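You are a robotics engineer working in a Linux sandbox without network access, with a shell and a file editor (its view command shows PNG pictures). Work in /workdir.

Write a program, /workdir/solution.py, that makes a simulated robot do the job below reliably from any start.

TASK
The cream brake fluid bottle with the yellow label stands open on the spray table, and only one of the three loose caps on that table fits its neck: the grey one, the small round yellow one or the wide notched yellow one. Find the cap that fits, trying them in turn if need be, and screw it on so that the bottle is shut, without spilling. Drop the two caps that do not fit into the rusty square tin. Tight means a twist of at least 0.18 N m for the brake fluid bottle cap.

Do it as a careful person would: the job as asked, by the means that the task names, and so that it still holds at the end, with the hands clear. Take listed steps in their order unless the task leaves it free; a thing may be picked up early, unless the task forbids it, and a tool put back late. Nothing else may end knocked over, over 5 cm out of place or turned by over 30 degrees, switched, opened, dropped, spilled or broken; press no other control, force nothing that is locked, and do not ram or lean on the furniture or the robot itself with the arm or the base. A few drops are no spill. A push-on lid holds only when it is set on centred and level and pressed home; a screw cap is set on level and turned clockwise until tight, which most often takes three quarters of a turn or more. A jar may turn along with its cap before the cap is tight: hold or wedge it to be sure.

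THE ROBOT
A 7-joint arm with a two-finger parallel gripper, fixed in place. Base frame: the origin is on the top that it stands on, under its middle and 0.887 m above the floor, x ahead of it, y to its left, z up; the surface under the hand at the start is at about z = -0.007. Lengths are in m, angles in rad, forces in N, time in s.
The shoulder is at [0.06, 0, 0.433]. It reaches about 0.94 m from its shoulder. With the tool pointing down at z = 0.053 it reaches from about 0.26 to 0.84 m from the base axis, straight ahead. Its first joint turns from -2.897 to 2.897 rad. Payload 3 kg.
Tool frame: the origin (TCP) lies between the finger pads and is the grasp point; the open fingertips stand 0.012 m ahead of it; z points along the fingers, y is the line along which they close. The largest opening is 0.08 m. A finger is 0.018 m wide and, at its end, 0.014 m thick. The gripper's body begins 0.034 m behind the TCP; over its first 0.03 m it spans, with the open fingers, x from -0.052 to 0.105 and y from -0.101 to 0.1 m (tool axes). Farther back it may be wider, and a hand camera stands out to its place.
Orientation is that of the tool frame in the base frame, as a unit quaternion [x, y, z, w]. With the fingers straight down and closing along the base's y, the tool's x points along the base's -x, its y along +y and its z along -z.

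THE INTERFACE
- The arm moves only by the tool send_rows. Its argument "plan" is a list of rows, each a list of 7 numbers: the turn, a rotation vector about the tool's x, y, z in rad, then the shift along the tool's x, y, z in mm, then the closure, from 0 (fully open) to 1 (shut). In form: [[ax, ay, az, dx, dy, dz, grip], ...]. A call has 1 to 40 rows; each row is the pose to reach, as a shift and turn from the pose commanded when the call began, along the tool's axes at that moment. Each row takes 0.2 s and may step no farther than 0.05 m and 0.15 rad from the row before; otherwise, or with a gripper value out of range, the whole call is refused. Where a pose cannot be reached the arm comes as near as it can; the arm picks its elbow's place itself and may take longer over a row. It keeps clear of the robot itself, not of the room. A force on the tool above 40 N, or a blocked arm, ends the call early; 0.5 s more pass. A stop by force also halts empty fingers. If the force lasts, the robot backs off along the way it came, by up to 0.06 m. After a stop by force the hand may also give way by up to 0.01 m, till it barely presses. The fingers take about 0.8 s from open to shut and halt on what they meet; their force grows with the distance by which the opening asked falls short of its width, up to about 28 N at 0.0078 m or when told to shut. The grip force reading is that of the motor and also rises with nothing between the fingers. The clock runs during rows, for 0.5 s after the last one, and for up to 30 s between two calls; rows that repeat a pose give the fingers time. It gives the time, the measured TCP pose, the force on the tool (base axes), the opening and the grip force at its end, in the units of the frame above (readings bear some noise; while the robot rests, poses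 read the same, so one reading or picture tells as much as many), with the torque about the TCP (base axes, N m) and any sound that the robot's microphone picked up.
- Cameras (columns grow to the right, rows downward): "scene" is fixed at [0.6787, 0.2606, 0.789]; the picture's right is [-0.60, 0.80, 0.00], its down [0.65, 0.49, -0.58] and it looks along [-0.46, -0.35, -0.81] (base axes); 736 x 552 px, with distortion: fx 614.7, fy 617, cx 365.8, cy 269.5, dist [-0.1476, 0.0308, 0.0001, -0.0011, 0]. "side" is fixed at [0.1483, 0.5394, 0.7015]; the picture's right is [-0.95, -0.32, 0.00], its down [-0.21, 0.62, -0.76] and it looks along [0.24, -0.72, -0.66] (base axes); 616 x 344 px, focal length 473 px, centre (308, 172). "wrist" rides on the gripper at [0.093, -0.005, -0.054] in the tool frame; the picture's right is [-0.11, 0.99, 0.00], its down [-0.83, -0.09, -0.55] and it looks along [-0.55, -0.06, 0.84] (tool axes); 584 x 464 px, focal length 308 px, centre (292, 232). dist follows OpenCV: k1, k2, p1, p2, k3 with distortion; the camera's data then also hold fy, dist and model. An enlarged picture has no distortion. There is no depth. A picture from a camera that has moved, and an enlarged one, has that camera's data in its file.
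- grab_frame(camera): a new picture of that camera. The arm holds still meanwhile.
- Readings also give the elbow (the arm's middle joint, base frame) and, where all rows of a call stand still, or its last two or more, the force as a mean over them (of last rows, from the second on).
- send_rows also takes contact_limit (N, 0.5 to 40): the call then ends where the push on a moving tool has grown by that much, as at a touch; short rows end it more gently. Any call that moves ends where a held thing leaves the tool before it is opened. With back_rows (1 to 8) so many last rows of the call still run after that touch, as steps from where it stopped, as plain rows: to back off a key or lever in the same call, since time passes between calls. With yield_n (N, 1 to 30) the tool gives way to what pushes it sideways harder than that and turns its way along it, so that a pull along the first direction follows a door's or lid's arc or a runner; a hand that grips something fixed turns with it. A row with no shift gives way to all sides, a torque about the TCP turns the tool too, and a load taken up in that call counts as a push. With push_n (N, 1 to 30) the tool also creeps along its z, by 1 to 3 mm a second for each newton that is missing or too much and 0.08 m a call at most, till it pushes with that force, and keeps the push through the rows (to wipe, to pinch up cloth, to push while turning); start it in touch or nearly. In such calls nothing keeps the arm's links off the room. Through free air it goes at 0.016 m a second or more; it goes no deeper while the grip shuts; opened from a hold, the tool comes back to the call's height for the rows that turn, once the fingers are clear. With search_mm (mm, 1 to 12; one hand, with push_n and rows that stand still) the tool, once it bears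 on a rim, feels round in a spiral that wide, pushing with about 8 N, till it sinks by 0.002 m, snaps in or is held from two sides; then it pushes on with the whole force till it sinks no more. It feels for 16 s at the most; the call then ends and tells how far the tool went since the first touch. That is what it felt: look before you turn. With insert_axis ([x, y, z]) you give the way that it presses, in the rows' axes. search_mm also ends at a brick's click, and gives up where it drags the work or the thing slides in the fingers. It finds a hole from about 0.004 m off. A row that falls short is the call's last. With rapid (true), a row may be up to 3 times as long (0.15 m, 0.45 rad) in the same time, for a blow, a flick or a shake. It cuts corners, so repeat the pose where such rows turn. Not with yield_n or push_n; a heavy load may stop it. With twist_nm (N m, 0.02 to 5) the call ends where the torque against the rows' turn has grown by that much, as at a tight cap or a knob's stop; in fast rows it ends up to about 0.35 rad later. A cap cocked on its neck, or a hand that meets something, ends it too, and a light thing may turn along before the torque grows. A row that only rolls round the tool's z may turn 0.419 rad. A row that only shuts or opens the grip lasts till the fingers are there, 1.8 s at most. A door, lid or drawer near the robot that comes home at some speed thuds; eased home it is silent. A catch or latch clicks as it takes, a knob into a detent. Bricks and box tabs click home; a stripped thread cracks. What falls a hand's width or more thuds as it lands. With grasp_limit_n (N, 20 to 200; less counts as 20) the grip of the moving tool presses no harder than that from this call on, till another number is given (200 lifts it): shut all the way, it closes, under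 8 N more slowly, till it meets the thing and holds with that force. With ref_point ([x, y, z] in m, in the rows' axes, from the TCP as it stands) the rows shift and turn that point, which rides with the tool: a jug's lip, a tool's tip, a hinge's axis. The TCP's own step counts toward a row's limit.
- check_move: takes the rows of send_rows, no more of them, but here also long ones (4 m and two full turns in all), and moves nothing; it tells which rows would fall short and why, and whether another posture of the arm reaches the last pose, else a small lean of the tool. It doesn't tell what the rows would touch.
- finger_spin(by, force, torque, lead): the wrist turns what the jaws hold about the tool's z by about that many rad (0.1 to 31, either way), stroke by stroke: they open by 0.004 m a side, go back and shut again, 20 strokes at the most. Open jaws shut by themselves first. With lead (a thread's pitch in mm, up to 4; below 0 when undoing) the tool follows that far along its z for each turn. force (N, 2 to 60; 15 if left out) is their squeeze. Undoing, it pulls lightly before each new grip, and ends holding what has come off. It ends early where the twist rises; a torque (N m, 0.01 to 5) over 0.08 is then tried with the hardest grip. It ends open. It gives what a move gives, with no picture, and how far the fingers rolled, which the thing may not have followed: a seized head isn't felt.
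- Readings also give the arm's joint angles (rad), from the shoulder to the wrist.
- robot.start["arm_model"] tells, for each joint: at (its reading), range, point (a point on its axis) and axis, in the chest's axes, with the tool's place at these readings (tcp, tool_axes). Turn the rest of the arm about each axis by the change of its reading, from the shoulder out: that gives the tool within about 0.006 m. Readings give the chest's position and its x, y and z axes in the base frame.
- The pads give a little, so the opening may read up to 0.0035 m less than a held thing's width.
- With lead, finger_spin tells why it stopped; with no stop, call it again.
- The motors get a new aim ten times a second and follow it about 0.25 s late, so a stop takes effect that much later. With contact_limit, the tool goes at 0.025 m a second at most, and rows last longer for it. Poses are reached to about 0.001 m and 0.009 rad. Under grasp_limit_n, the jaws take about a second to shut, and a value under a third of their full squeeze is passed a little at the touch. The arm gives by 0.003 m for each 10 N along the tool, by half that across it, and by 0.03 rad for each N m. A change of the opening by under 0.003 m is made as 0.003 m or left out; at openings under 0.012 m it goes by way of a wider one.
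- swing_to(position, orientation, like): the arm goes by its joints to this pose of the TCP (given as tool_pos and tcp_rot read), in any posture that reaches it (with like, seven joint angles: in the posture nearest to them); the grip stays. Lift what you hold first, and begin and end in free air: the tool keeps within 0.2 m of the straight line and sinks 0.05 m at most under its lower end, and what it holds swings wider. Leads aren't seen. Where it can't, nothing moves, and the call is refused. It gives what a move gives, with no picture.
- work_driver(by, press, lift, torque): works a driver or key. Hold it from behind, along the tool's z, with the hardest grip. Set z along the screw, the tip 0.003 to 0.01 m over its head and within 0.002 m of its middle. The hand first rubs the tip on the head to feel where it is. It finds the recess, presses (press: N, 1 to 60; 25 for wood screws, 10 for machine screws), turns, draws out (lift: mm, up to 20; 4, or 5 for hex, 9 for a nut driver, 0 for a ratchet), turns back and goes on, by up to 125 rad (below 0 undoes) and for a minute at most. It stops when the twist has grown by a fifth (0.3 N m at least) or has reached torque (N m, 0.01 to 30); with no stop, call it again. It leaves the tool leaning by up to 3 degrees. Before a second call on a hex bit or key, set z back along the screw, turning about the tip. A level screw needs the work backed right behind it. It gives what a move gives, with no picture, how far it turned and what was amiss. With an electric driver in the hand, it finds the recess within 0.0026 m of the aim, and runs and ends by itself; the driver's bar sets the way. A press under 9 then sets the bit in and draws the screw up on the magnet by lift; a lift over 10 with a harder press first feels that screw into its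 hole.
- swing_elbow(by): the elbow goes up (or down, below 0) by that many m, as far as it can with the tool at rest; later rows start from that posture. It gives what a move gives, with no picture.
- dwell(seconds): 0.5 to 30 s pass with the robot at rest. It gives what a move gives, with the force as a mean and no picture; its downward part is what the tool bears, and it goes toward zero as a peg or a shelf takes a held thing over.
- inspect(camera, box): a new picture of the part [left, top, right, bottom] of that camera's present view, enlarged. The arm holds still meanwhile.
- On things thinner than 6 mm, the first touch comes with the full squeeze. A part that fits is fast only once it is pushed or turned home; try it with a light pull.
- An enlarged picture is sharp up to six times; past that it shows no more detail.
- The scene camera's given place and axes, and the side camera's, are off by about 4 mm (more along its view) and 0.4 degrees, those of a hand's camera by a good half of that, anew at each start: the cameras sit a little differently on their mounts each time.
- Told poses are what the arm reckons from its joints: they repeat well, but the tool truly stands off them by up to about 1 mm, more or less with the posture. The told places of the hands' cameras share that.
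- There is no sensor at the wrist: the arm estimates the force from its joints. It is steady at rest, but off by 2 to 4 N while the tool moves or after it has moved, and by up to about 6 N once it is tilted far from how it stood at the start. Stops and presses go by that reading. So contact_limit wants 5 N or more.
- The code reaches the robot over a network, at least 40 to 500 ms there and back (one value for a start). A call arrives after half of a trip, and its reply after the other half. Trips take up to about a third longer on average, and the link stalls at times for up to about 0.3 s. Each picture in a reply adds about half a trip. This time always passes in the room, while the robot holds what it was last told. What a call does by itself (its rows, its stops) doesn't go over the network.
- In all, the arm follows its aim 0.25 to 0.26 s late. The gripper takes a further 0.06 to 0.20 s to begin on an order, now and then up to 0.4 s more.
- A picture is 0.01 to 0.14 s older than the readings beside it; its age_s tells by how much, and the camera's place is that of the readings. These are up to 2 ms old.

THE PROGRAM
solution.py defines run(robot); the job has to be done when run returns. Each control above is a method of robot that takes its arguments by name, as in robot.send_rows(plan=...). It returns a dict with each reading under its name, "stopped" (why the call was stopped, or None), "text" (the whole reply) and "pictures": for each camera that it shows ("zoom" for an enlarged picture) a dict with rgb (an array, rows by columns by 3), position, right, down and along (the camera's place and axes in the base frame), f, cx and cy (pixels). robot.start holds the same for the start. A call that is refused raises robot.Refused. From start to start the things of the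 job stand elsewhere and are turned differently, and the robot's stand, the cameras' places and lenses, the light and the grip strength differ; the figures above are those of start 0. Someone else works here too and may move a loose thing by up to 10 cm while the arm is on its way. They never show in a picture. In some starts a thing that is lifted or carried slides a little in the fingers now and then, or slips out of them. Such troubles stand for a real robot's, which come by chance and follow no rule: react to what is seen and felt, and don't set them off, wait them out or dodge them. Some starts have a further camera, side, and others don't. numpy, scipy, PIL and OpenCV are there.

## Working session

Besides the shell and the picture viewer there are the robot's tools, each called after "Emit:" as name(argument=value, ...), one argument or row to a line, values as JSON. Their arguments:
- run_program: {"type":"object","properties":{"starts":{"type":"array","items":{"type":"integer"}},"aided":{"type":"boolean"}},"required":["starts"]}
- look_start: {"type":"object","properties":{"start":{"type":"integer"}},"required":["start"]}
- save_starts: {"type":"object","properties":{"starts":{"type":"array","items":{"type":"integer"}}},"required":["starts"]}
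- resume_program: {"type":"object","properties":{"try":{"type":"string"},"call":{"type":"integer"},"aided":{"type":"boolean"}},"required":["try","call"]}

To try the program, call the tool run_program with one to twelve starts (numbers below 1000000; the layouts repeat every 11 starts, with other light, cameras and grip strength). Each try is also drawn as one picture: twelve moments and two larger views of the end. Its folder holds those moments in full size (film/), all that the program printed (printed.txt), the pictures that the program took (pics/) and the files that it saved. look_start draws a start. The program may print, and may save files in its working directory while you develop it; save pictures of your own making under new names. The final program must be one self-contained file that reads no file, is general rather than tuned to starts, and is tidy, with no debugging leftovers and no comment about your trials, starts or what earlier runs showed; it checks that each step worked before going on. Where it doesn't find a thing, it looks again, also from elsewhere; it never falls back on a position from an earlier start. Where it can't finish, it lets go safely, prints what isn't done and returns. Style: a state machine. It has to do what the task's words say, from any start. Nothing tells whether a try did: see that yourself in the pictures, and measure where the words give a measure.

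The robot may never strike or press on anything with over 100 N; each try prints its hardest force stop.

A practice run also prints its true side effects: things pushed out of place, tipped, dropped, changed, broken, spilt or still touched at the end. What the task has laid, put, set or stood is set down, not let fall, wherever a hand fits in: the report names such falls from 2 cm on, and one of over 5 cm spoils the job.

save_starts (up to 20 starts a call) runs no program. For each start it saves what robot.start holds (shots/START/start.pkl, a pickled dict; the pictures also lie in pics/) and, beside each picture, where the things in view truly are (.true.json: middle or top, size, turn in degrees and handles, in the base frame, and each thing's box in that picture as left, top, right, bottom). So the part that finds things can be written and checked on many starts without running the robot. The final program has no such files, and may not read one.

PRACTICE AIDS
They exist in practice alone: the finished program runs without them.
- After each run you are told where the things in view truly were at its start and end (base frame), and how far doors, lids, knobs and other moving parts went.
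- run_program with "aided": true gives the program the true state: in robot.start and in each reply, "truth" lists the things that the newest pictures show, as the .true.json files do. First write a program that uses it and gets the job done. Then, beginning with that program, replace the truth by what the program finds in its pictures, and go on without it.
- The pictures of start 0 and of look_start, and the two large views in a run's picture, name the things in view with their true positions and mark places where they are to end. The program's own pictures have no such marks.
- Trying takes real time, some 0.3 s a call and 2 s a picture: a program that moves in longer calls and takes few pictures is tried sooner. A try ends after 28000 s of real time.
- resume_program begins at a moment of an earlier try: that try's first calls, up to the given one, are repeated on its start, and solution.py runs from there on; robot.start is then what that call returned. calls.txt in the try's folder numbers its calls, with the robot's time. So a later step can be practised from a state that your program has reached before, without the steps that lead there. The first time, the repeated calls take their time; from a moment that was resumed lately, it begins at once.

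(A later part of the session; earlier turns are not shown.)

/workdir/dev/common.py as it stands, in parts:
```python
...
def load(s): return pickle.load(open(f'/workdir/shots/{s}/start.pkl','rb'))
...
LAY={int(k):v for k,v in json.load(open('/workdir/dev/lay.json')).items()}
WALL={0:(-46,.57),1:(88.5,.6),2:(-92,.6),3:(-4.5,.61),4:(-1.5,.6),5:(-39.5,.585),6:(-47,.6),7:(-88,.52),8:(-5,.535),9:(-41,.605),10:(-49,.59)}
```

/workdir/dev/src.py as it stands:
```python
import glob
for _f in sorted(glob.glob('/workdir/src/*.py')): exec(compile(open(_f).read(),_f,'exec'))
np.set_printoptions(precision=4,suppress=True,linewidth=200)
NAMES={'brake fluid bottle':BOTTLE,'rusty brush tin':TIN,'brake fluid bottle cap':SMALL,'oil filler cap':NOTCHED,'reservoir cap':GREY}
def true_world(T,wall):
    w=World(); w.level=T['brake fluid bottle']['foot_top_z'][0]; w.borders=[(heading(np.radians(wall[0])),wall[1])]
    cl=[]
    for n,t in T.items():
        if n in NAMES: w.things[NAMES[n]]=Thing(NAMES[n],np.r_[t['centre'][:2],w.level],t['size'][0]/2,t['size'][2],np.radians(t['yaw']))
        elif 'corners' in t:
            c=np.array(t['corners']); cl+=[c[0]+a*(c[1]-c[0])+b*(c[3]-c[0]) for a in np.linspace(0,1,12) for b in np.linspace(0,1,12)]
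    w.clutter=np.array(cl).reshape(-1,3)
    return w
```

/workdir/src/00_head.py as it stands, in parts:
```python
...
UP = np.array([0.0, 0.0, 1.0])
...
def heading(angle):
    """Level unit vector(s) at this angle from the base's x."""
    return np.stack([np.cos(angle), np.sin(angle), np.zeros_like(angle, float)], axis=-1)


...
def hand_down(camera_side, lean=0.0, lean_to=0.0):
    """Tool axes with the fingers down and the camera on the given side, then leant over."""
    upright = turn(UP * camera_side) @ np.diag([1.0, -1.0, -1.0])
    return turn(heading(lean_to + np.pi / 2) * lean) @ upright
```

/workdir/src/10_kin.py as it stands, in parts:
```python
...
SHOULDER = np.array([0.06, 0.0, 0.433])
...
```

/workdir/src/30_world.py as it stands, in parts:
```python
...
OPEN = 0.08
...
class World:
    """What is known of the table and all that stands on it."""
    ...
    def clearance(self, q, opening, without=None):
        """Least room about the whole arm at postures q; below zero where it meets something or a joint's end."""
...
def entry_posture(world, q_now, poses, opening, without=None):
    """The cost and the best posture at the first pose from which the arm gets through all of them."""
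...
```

View /workdir/dev/ov_scene0.png

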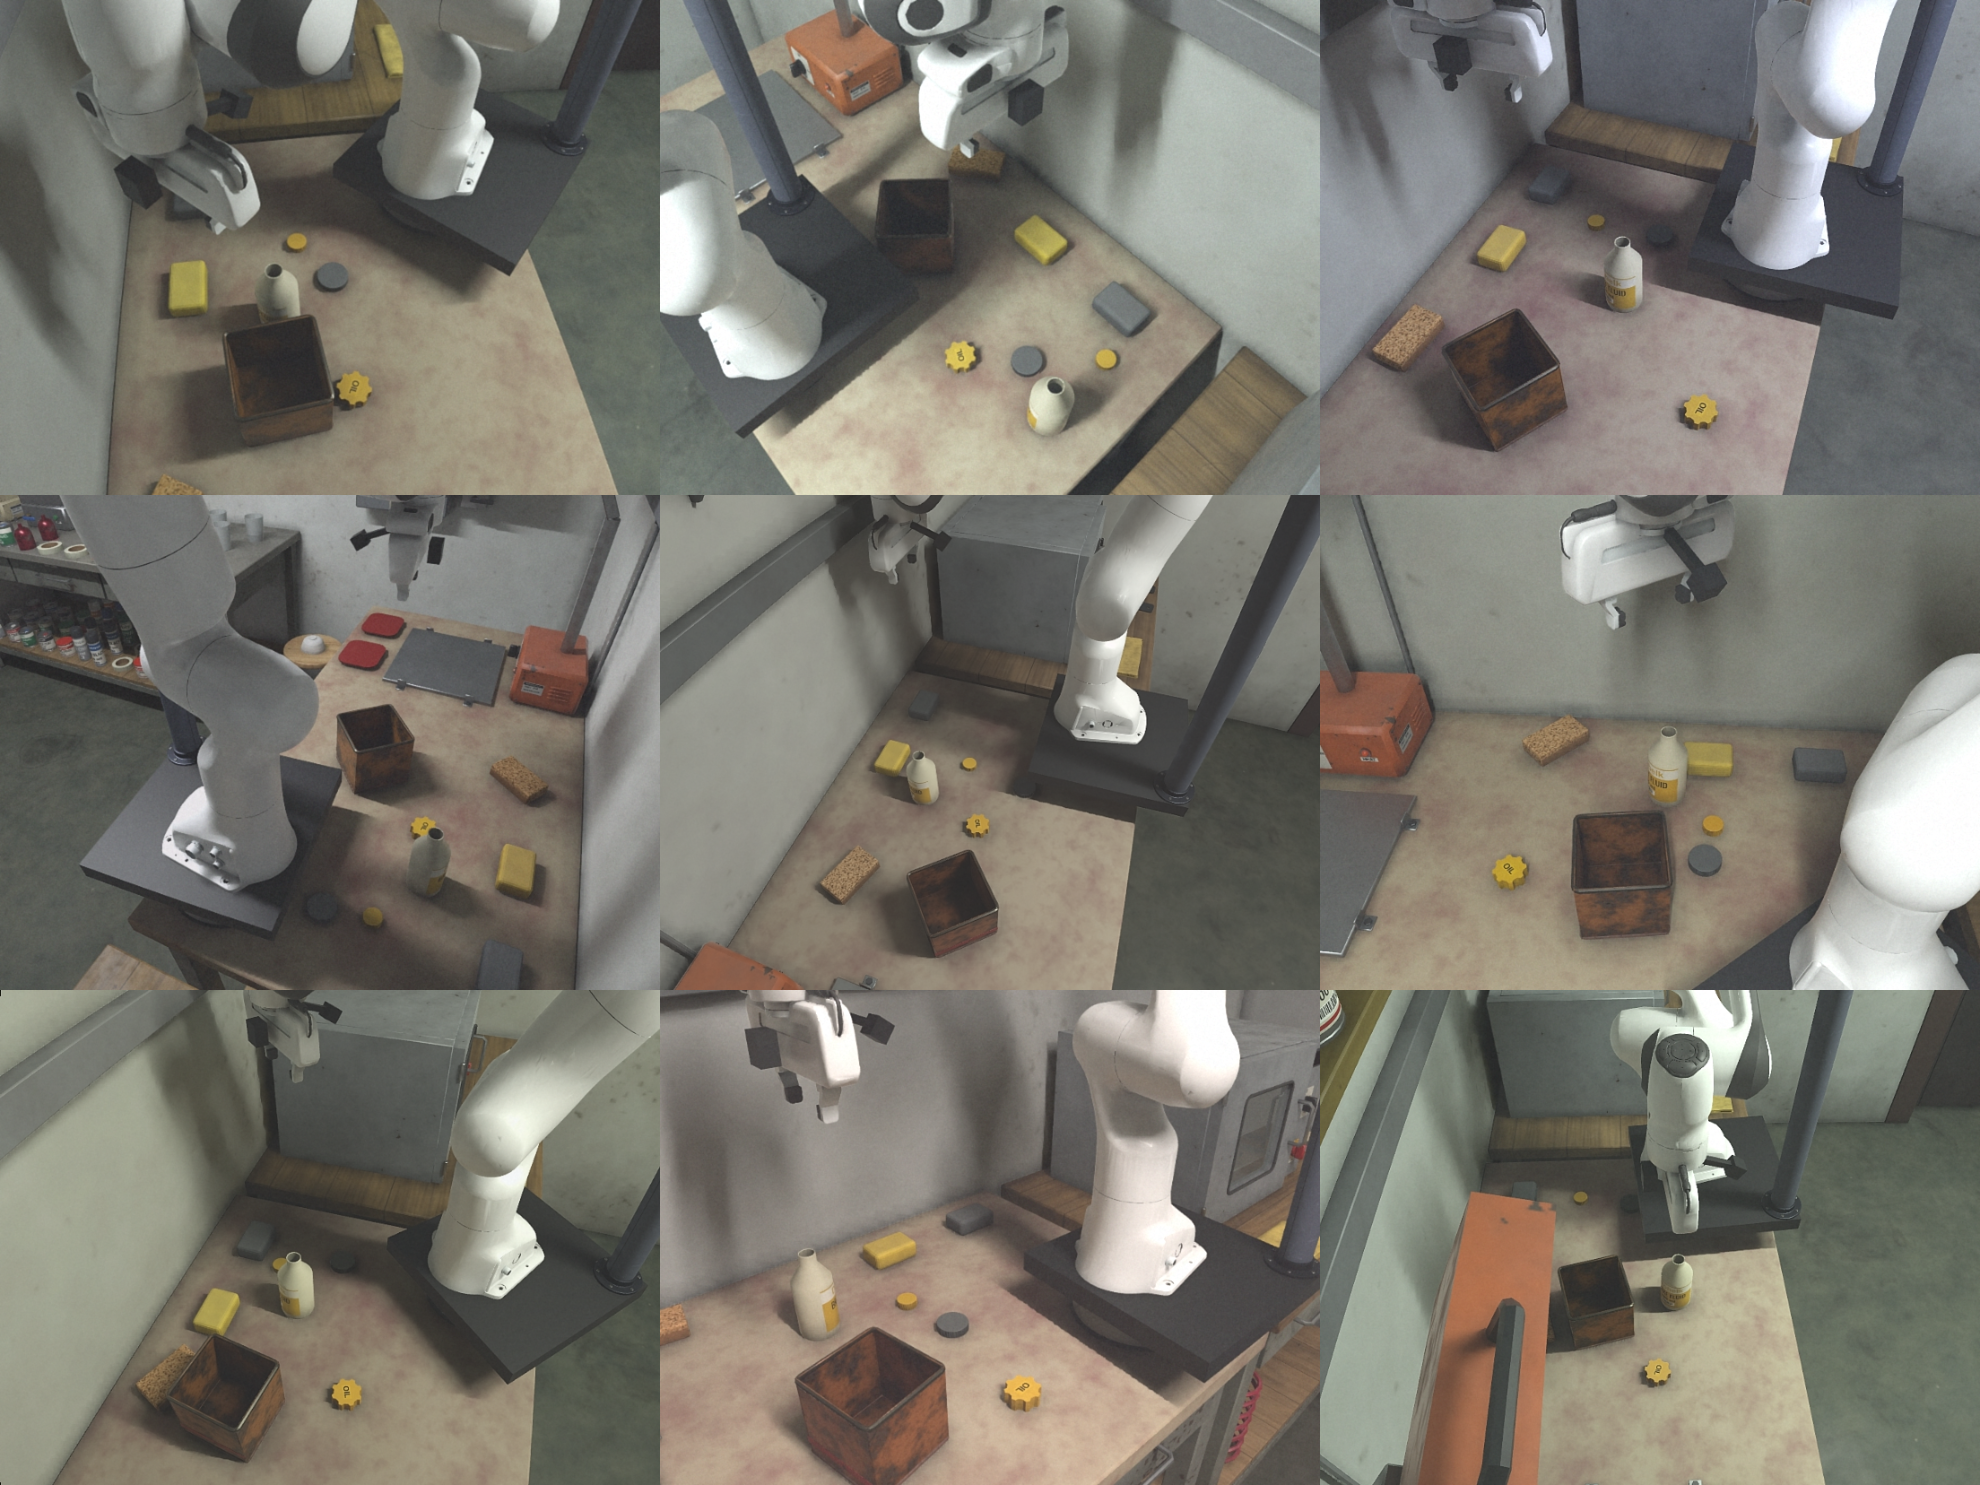

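```bash
cd /workdir && cat > dev/ms.py <<'E'
import sys,cv2,numpy as np,pickle,re
def sheet(ims,out,cols,w,labels=None):
    L=[]
    for i,im in enumerate(ims):
        h=int(w*0.795); s=min(w/im.shape[1],h/im.shape[0]); im=cv2.resize(im,None,fx=s,fy=s,interpolation=cv2.INTER_AREA if s<1 else cv2.INTER_CUBIC)
        c=np.zeros((h,w,3),np.uint8); c[:im.shape[0],:im.shape[1]]=im[:h,:w]
        if labels: cv2.putText(c,labels[i],(3,14),0,0.5,(0,255,0),1)
        L.append(c)
    while len(L)%cols: L.append(np.zeros_like(L[0]))
    cv2.imwrite(out,np.vstack([np.hstack(L[i:i+cols]) for i in range(0,len(L),cols)]))
if __name__=='__main__':
    pat,cam,cols,w=sys.argv[1],sys.argv[2],int(sys.argv[3]),int(sys.argv[4]); ims=[];lab=[]
    for r in sys.argv[5:]:
        for i,s in enumerate(pickle.load(open(r+'/shots.pkl','rb'))):
            if re.match(pat,s['tag']) and re.match(cam,s['cam']): ims.append(s['pic']['rgb'][...,::-1].copy()); lab.append(f"{r.split('/')[-1]} {i} {s['tag']}")
    sheet(ims,'/workdir/dev/o.png',cols,w,lab)
E
python3 dev/ms.py survey wrist 5 390 runs/021_start1[245679] runs/021_start21
```

```text
(no output)
```

View /workdir/dev/o.png

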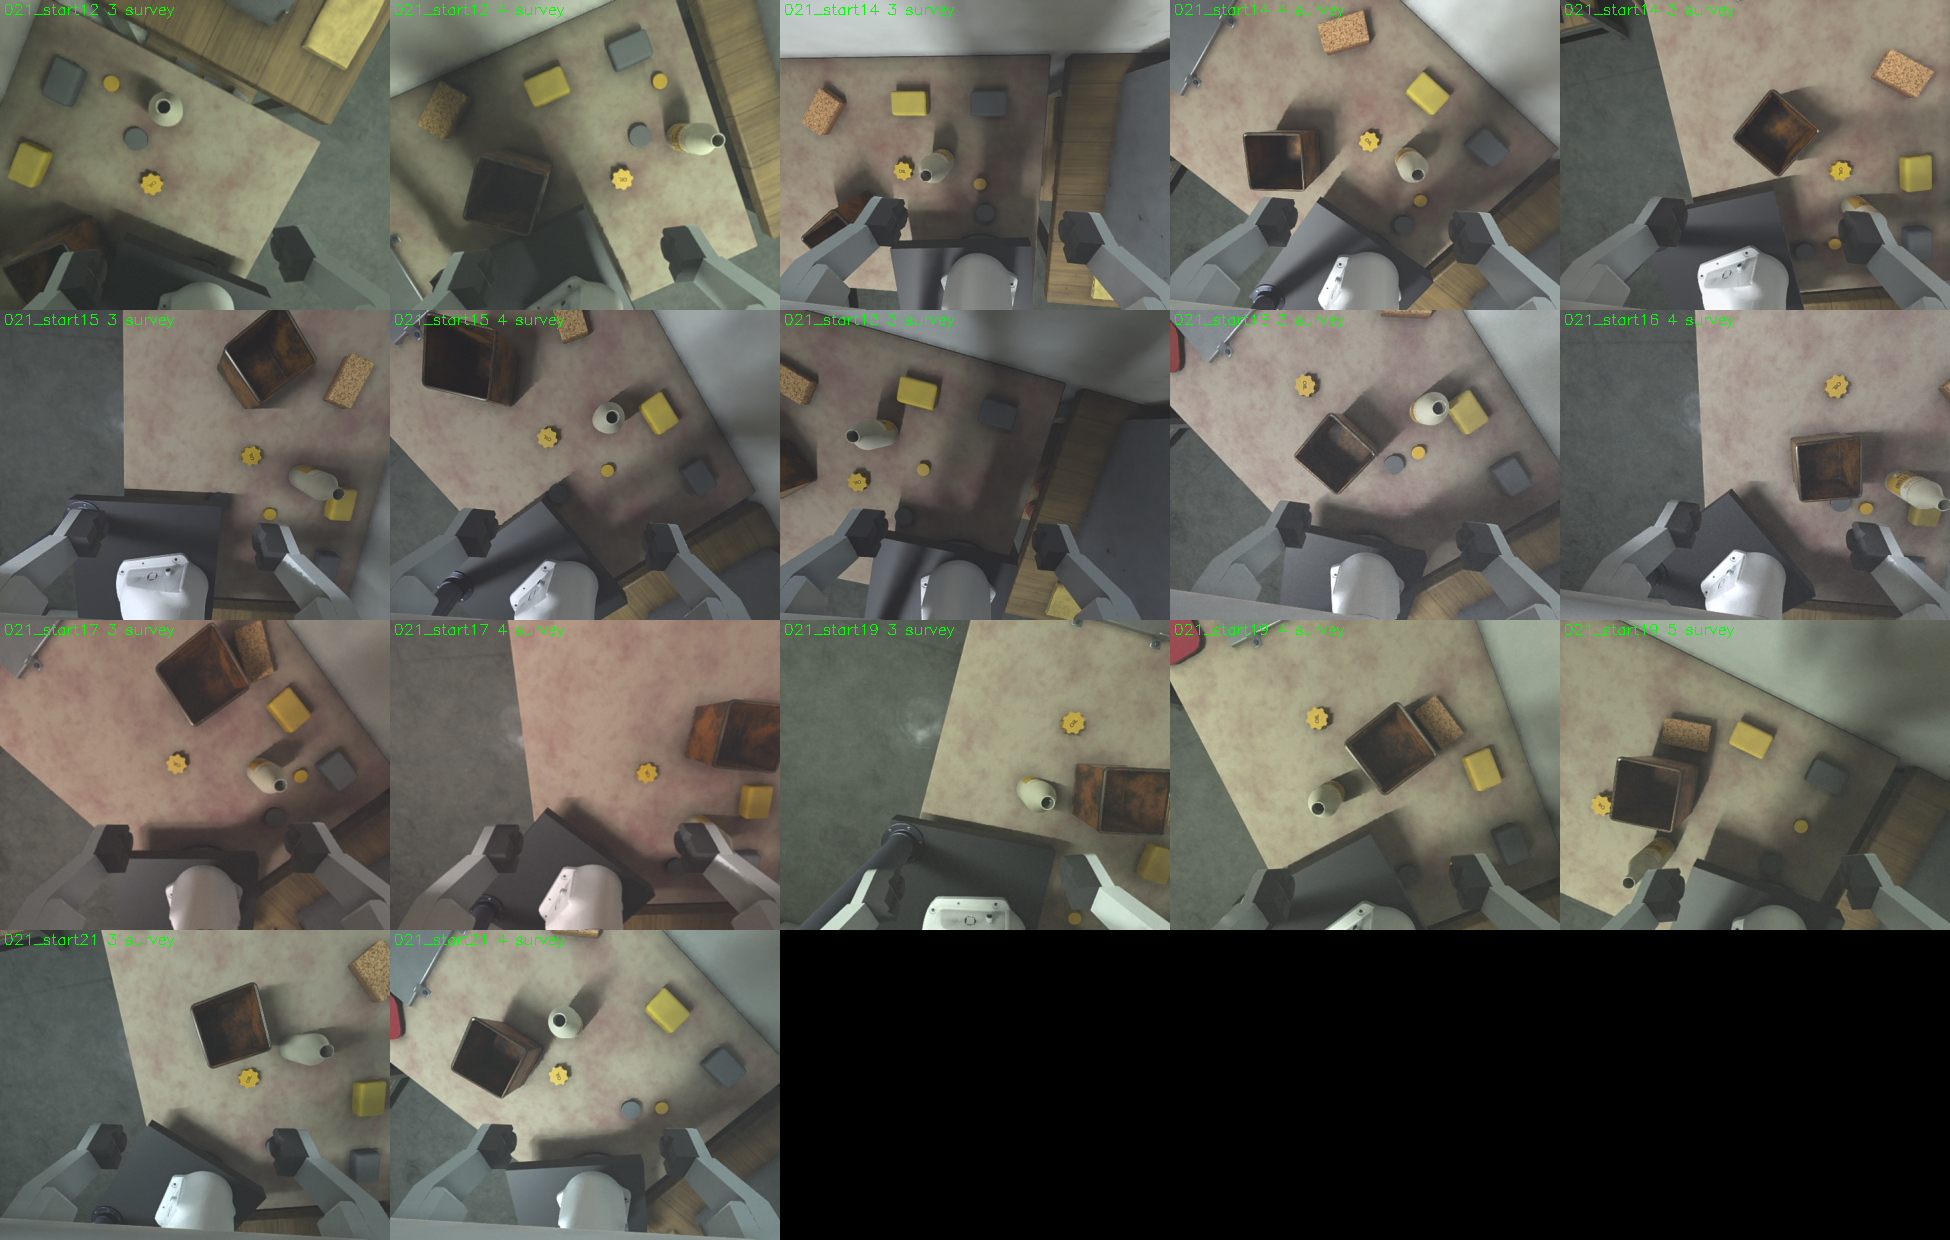

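```bash
cd /workdir && python3 dev/ms.py . zoom 6 325 runs/021_start1[459] runs/021_start21; cp dev/o.png dev/o2.png;  python3 dev/ms.py 'high|hover|low' wrist 6 325 runs/021_start1[459] runs/021_start21
```

```text
(no output)
```

View /workdir/dev/o2.png

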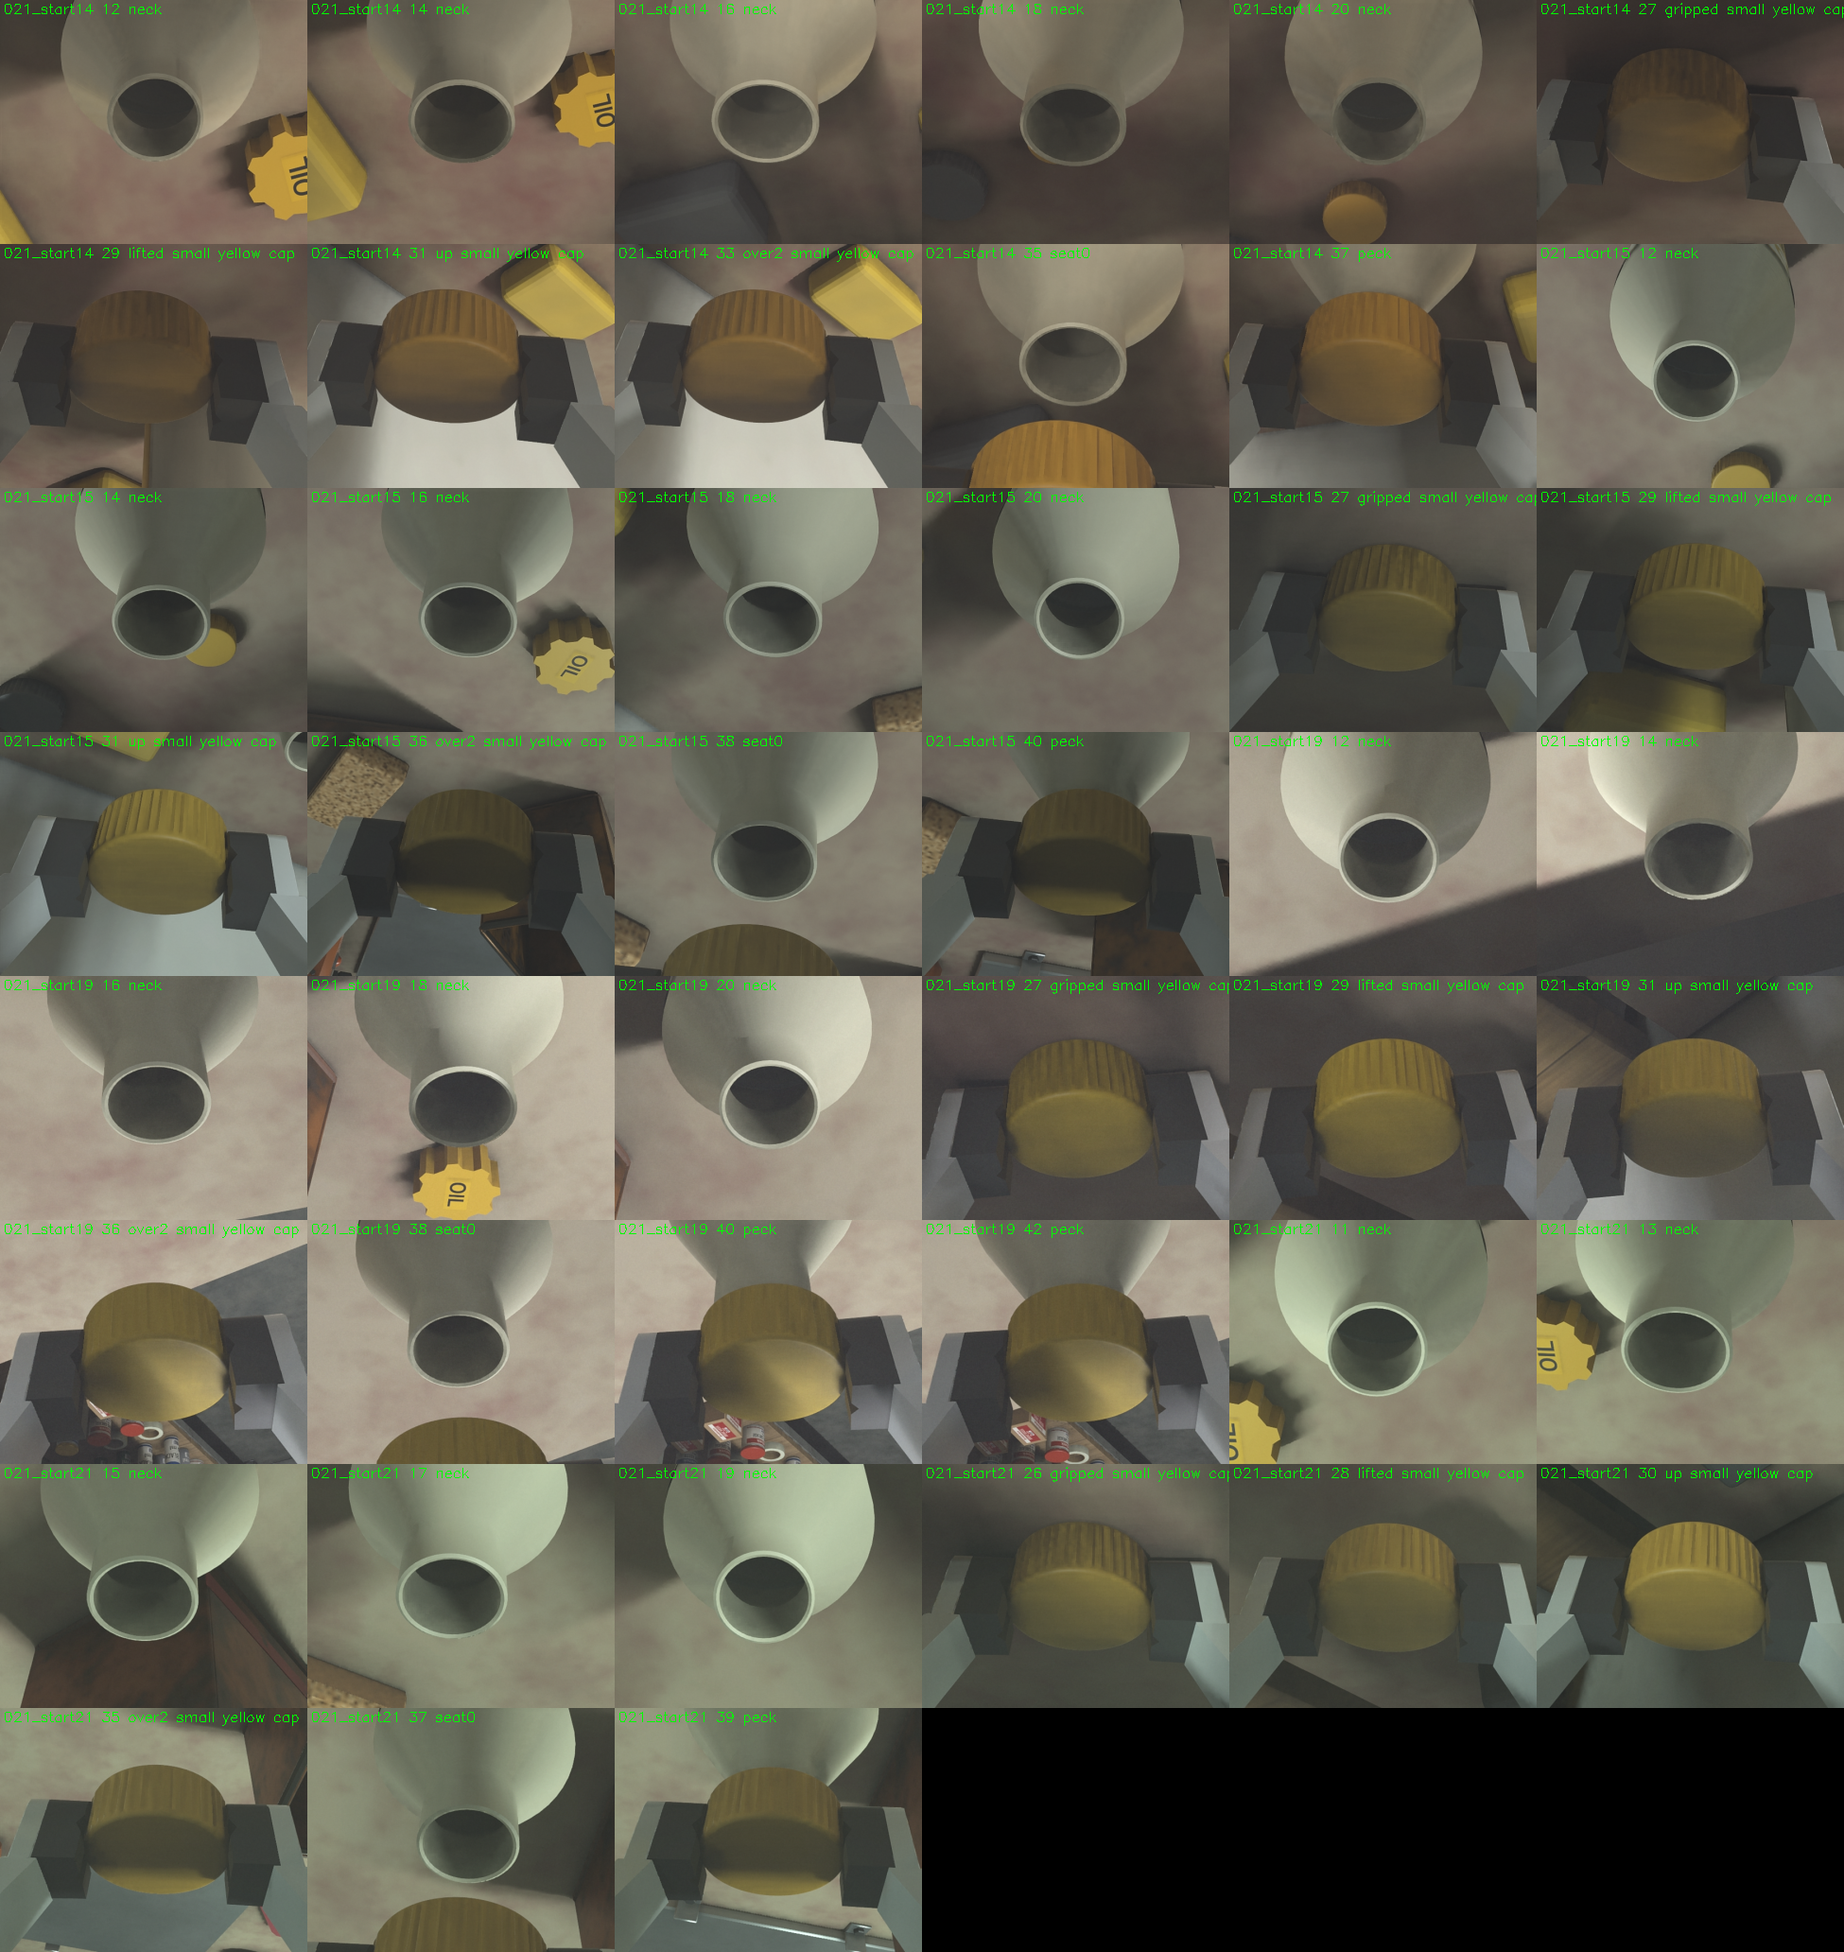

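View /workdir/dev/o.png

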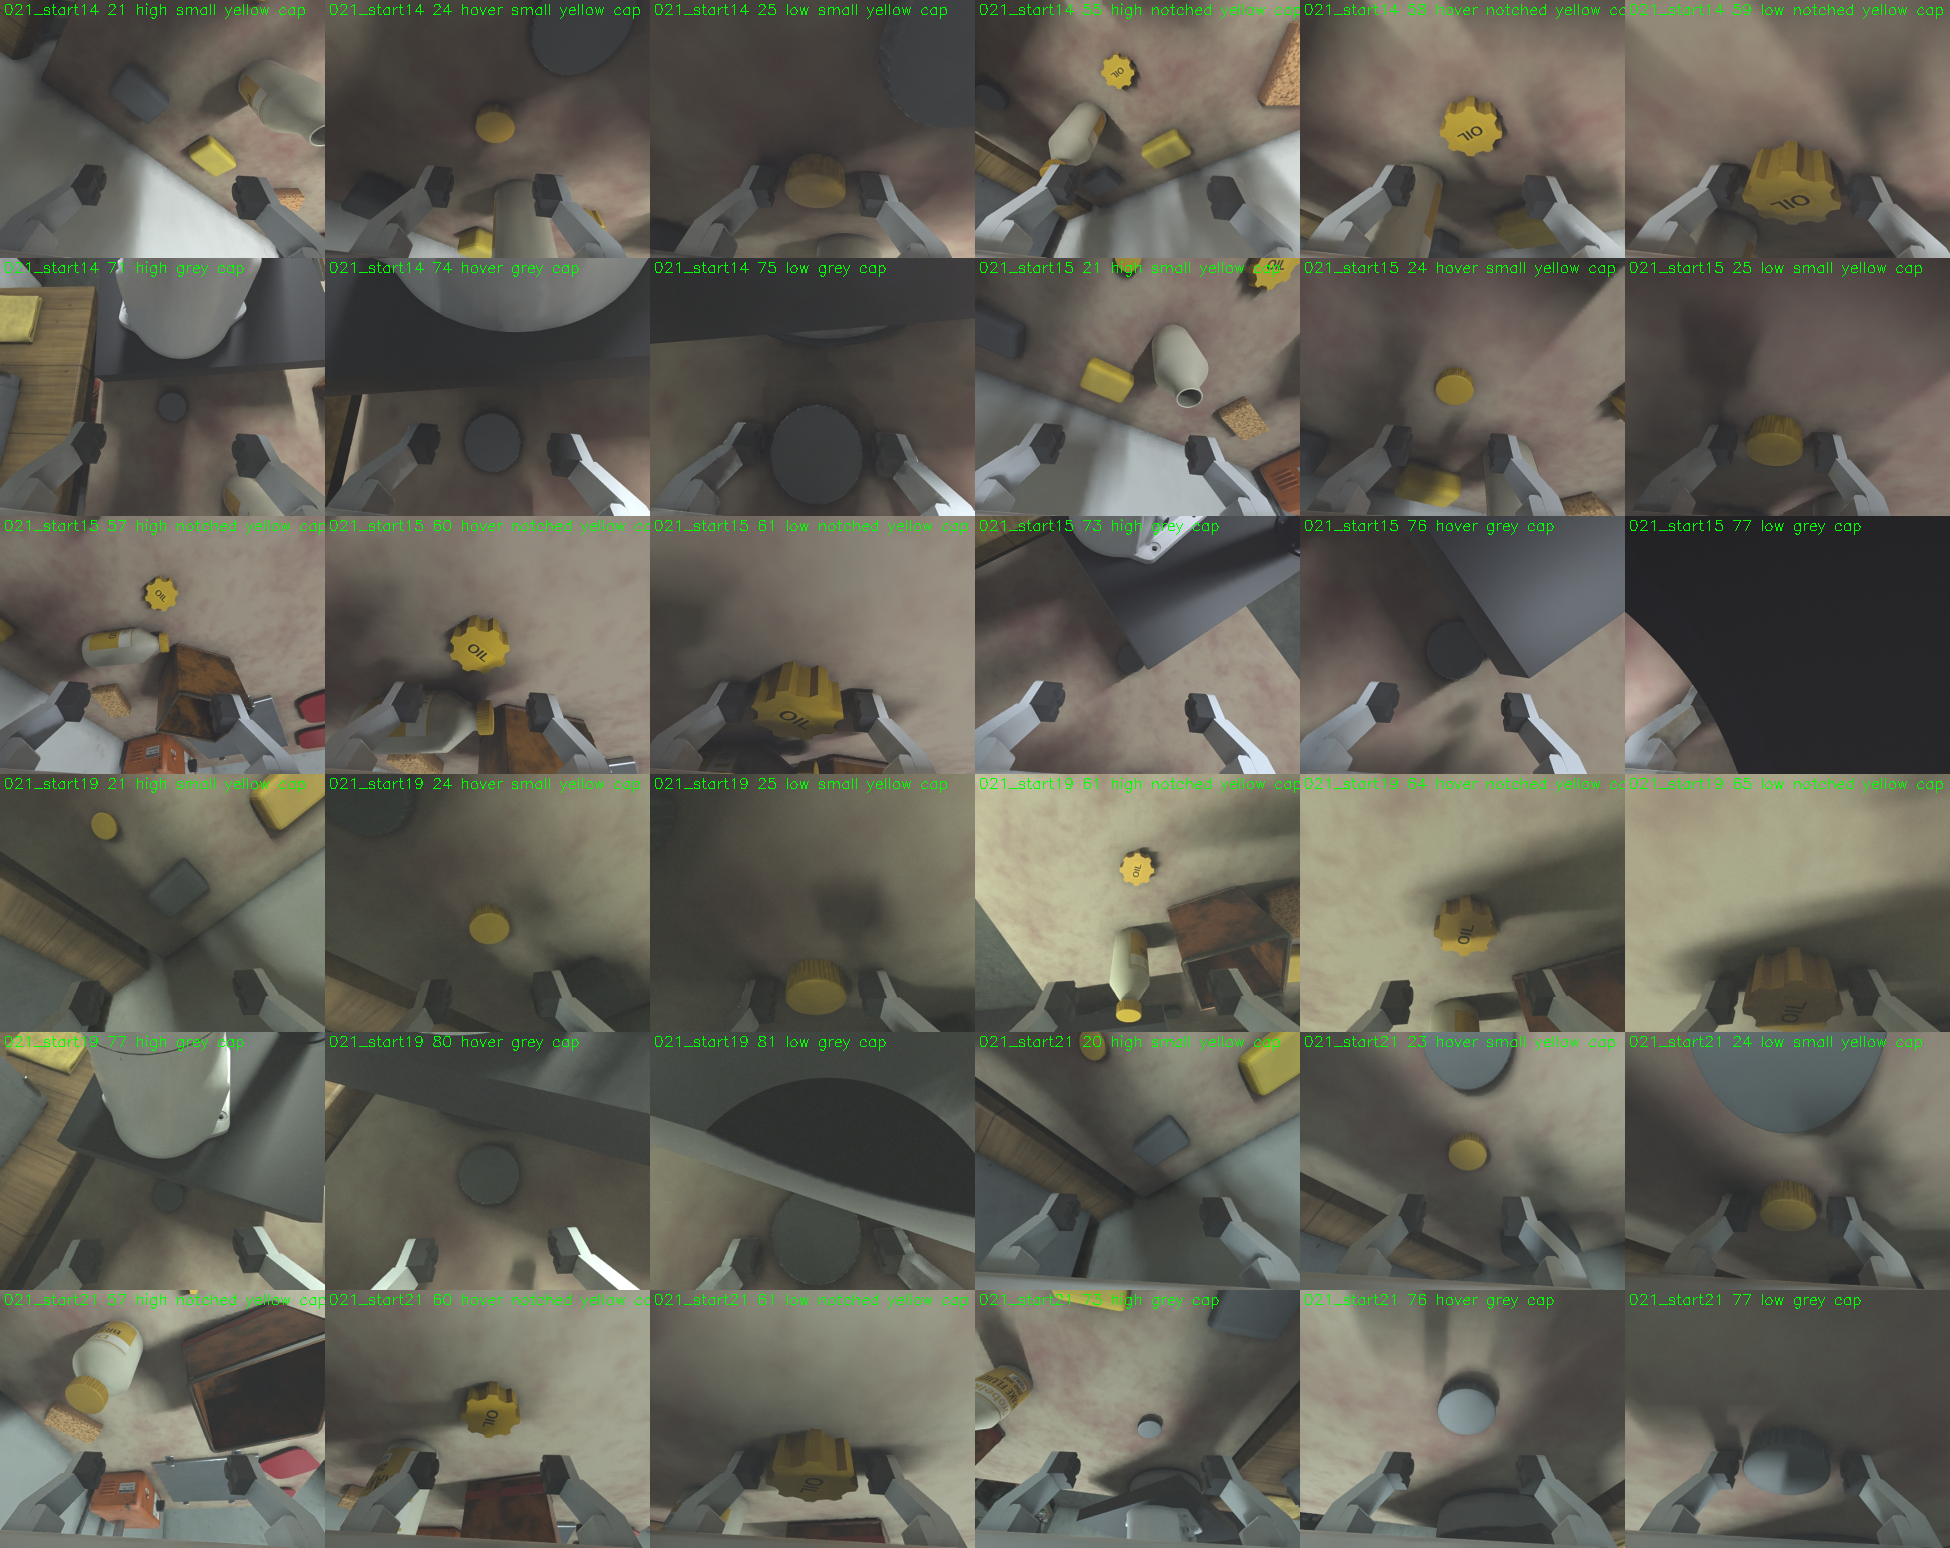

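```bash
cd /workdir && grep -h -B2 -A1 MOVED runs/0*/log.txt | head -30; cat > dev/t8.py <<'E'
from src import *
from common import *
P=[(0.38,0.42,0,20),(0.35,0.42,0,15),(0.34,0.36,0,10),(0.31,0.34,0,0),(0.30,0.40,180,-10),(0.33,0.36,180,0)]
for lay in (0,1,7,8,9):
    w=true_world(LAY[lay],WALL[lay]); q=np.array(load(lay)['joint angles']); p=load(lay)['tool_pos']
    print(lay,WALL[lay],np.degrees(np.arctan2(p[1],p[0]-0.06)).round(),[(np.degrees(np.arctan2(t.foot[1],t.foot[0]-.06)).round(),np.hypot(t.foot[1],t.foot[0]-.06).round(2)) for t in w.things.values()])
    for d in (-30,0,30,60):
        b=np.radians(WALL[lay][0]+d); out=[]
        for r,z,s,l in P:
            c,e=entry_posture(w,q,[(SHOULDER*(1,1,0)+r*heading(b)+z*UP,hand_down(b+np.radians(s),np.radians(l),b+np.pi))],OPEN)
            out.append('-' if not np.isfinite(c) else '%.1f/%.3f/%.1f/%.2f'%(c,World().clearance(e,OPEN)[0],e[2],e[3]))
        print('  ',d,out)
E
cd dev && python3 t8.py
```

```text
   swing off [ 0.7637  0.0768 -1.2692  2.7671  0.21    0.3589 -1.2253] [0.689, 0.063, -1.204, 2.768, 0.166, 0.354, -1.192]
   inhand gripped small yellow cap t=52.5 [-0.1828  0.1089  7.4003] 0 0.0332 27.9
   MOVED brake fluid bottle cap [0.261, -0.124, 0.0] [0.261, -0.124, 0.061] 0 at gripped small yellow cap
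   inhand lifted small yellow cap t=55.2 [-0.1192 -0.2015  7.6997] 0 0.0332 27.6
--
   swing off [ 0.7395 -0.0025 -0.8266  2.8044 -0.2301  0.2535  0.2389] [0.644, 0.0, -0.73, 2.803, -0.234, 0.257, 0.246]
   inhand gripped notched yellow cap t=200.1 [ 2.6604 -0.0043  5.7107] 0 0.0502 28.1
   MOVED oil filler cap [0.421, 0.113, 0.003] [0.41, 0.13, 0.003] 0 at gripped notched yellow cap
   call 167 send_rows ['stopped in row 3: the held thing left the tool; the commanded pose is now the measured one'] [0.4005, 0.1288, 0.0628]
--
notched yellow cap grasp -0.2617993877991494 [0.     0.     0.0164] [ 1.3992  0.3033 -0.9196  2.5925 -0.0028  0.2573  1.172 ]
   inhand gripped notched yellow cap t=227.8 [1.6465 0.4034 6.0784] 0 0.0508 28.1
   MOVED oil filler cap [0.41, 0.13, 0.003] [0.398, 0.14, 0.061] 0 at gripped notched yellow cap
   inhand lifted notched yellow cap t=229.9 [ 1.592  -0.7662  5.8905] 0 0.0508 27.9
--
small yellow cap grasp 0.0 [0.     0.     0.0145] [-0.6631 -0.0703 -0.1575  2.8831 -0.0342  0.3281 -0.0025]
   inhand gripped small yellow cap t=40.2 [-1.1058 -0.121   7.5042] 0 0.0326 41.3
   MOVED brake fluid bottle cap [0.301, -0.255, 0.002] [0.302, -0.254, 0.062] 1 at gripped small yellow cap
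   inhand lifted small yellow cap t=41.6 [-0.324   0.5377  7.5004] 1 0.033 40.7
--
   [ 0.453  -0.2854  0.1458] [ 1.6  3.6 31.4] [0.16, 0.11, -0.01, 0.09, 0.1] 0.090 (-125.0, -91.0, [0.453, -0.286, 0.068], [0.453, -0.286, 0.139], 0)
   [ 0.4527 -0.2858  0.1456] [ 4.3  2.  28.1] [0.16, 0.01, 0.01, 0.12, 0.06] 0.072 (-147.0, -91.0, [0.453, -0.286, 0.068], [0.452, -0.286, 0.138], 0)
   MOVED brake fluid bottle [0.453, -0.286, 0.068] [0.448, -0.285, 0.068] 0 at screw
  open (-147.0, -91.0, [0.448, -0.285, 0.068], [0.448, -0.285, 0.138], 0)
--
   [ 0.4521 -0.2882  0.1439] [ 0.6 -0.6 31.4] [0.24, 0.27, 0.28, 0.27, 0.18] 0.248 (101.0, -111.0, [0.452, -0.288, 0.068], [0.452, -0.288, 0.137], 0)
   [ 0.4513 -0.2876  0.1436] [-0.6  0.7 29. ] [0.24, 0.28, 0.27, 0.31, 0.54] 0.328 (79.0, -131.0, [0.451, -0.288, 0.068], [0.451, -0.288, 0.137], 0)
   MOVED brake fluid bottle [0.451, -0.288, 0.068] [0.448, -0.285, 0.068] 0 at screw
  open (79.0, -131.0, [0.448, -0.285, 0.068], [0.448, -0.285, 0.137], 0)
--
0 (-46, 0.57) -12.0 [(np.float64(-9.0), np.float64(0.34)), (np.float64(-8.0), np.float64(0.22)), (np.float64(4.0), np.float64(0.43)), (np.float64(17.0), np.float64(0.38)), (np.float64(-32.0), np.float64(0.24))]
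   -30 ['0.8/0.042/-0.1/2.85', '0.9/0.038/-0.0/2.87', '1.6/0.030/-0.2/2.93', '1.4/0.032/-0.3/2.92', '0.7/0.038/-0.2/2.73', '0.6/0.052/-0.2/2.84']
   0 ['1.6/0.055/-0.1/2.85', '0.8/0.034/-0.1/2.87', '1.5/0.058/-0.2/2.93', '1.3/0.062/-0.3/2.92', '0.5/0.061/-0.2/2.73', '0.5/0.070/-0.2/2.84']
   30 ['0.5/0.052/-0.1/2.85', '0.5/0.033/-0.1/2.87', '1.3/0.065/-0.2/2.93', '1.1/0.066/-0.3/2.92', '0.4/0.073/-0.2/2.73', '0.3/0.076/-0.2/2.84']
   60 ['0.5/0.074/-0.1/2.85', '0.5/0.072/-0.1/2.87', '1.3/0.064/-0.1/2.93', '1.1/0.066/-0.0/2.92', '0.4/0.088/-0.1/2.73', '0.3/0.075/-0.1/2.84']
1 (88.5, 0.6) 67.0 [(np.float64(34.0), np.float64(0.43)), (np.float64(46.0), np.float64(0.39)), (np.float64(96.0), np.float64(0.31)), (np.float64(48.0), np.float64(0.28)), (np.float64(46.0), np.float64(0.53))]
   -30 ['0.4/0.074/0.0/2.85', '0.4/0.072/0.0/2.87', '1.2/0.064/0.0/2.93', '1.0/0.066/0.0/2.92', '0.2/0.088/-0.1/2.73', '0.2/0.075/-0.0/2.84']
   0 ['0.5/0.074/0.0/2.85', '0.5/0.072/-0.0/2.87', '1.3/0.064/0.1/2.93', '1.1/0.066/0.1/2.92', '0.3/0.081/-0.0/2.73', '0.3/0.073/0.1/2.84']
   30 ['2.3/0.011/-0.5/2.82', '2.0/0.005/-0.3/2.86', '2.7/0.007/-0.5/2.92', '2.8/0.001/-0.5/2.91', '4.3/0.003/-0.7/2.71', '2.5/0.002/-0.7/2.82']
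   60 ['-', '-', '-', '-', '-', '-']
7 (-88, 0.52) -20.0 [(np.float64(-36.0), np.float64(0.48)), (np.float64(-35.0), np.float64(0.27)), (np.float64(-2.0), np.float64(0.43)), (np.float64(9.0), np.float64(0.24)), (np.float64(-47.0), np.float64(0.35))]
   -30 ['1.0/0.074/-0.1/2.85', '1.0/0.072/-0.1/2.87', '1.7/0.064/-0.1/2.93', '1.5/0.066/-0.1/2.92', '0.8/0.088/-0.1/2.73', '0.7/0.075/-0.1/2.84']
   0 ['-', '1.3/0.052/-0.1/2.87', '2.0/0.062/-0.1/2.93', '1.4/0.062/-0.1/2.92', '0.6/0.062/-0.1/2.73', '0.6/0.071/-0.1/2.84']
   30 ['0.6/0.040/-0.1/2.85', '0.9/0.040/0.2/2.87', '1.4/0.049/-0.1/2.93', '1.2/0.055/-0.1/2.92', '0.5/0.053/-0.2/2.73', '0.5/0.067/-0.2/2.84']
   60 ['0.5/0.050/-0.1/2.85', '0.6/0.034/-0.2/2.86', '1.2/0.060/-0.1/2.93', '1.1/0.066/-0.1/2.92', '0.3/0.065/-0.2/2.73', '0.3/0.076/-0.2/2.84']
8 (-5, 0.535) 81.0 [(np.float64(84.0), np.float64(0.32)), (np.float64(21.0), np.float64(0.11)), (np.float64(60.0), np.float64(0.4)), (np.float64(79.0), np.float64(0.5)), (np.float64(2.0), np.float64(0.22))]
   -30 ['1.7/0.055/0.0/2.85', '1.1/0.037/0.0/2.87', '1.8/0.060/0.0/2.93', '1.6/0.064/0.0/2.92', '0.8/0.064/-0.1/2.73', '0.8/0.072/-0.0/2.84']
   0 ['-', '-', '-', '2.0/0.057/0.0/2.92', '1.0/0.074/-0.1/2.73', '0.6/0.073/-0.0/2.84']
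   30 ['1.4/0.074/-0.0/2.85', '0.8/0.072/0.0/2.87', '1.5/0.064/-0.0/2.93', '1.3/0.066/0.0/2.92', '0.5/0.088/-0.1/2.73', '0.4/0.075/-0.0/2.84']
   60 ['0.5/0.074/0.0/2.85', '0.5/0.072/0.0/2.87', '1.3/0.064/0.0/2.93', '1.1/0.066/0.0/2.92', '0.4/0.088/-0.1/2.73', '0.3/0.075/-0.0/2.84']
9 (-41, 0.605) -15.0 [(np.float64(7.0), np.float64(0.49)), (np.float64(-17.0), np.float64(0.22)), (np.float64(26.0), np.float64(0.37)), (np.float64(14.0), np.float64(0.21)), (np.float64(-40.0), np.float64(0.33))]
   -30 ['0.7/0.038/-0.1/2.85', '0.7/0.041/0.0/2.87', '1.5/0.045/-0.1/2.93', '1.3/0.049/-0.1/2.92', '0.5/0.057/-0.0/2.73', '0.5/0.070/-0.0/2.84']
   0 ['0.6/0.055/-0.1/2.85', '0.6/0.038/-0.1/2.87', '1.3/0.060/-0.1/2.93', '1.2/0.064/-0.1/2.92', '0.4/0.062/-0.0/2.73', '0.3/0.071/-0.0/2.84']
   30 ['0.4/0.042/0.0/2.85', '0.5/0.040/-0.1/2.87', '1.2/0.050/0.0/2.93', '1.0/0.056/0.0/2.92', '0.2/0.057/-0.0/2.73', '0.2/0.071/-0.0/2.84']
   60 ['0.6/0.074/0.0/2.85', '0.6/0.072/-0.0/2.87', '1.4/0.064/0.0/2.93', '1.2/0.066/0.0/2.92', '0.4/0.079/0.1/2.73', '0.3/0.075/-0.0/2.84']
```

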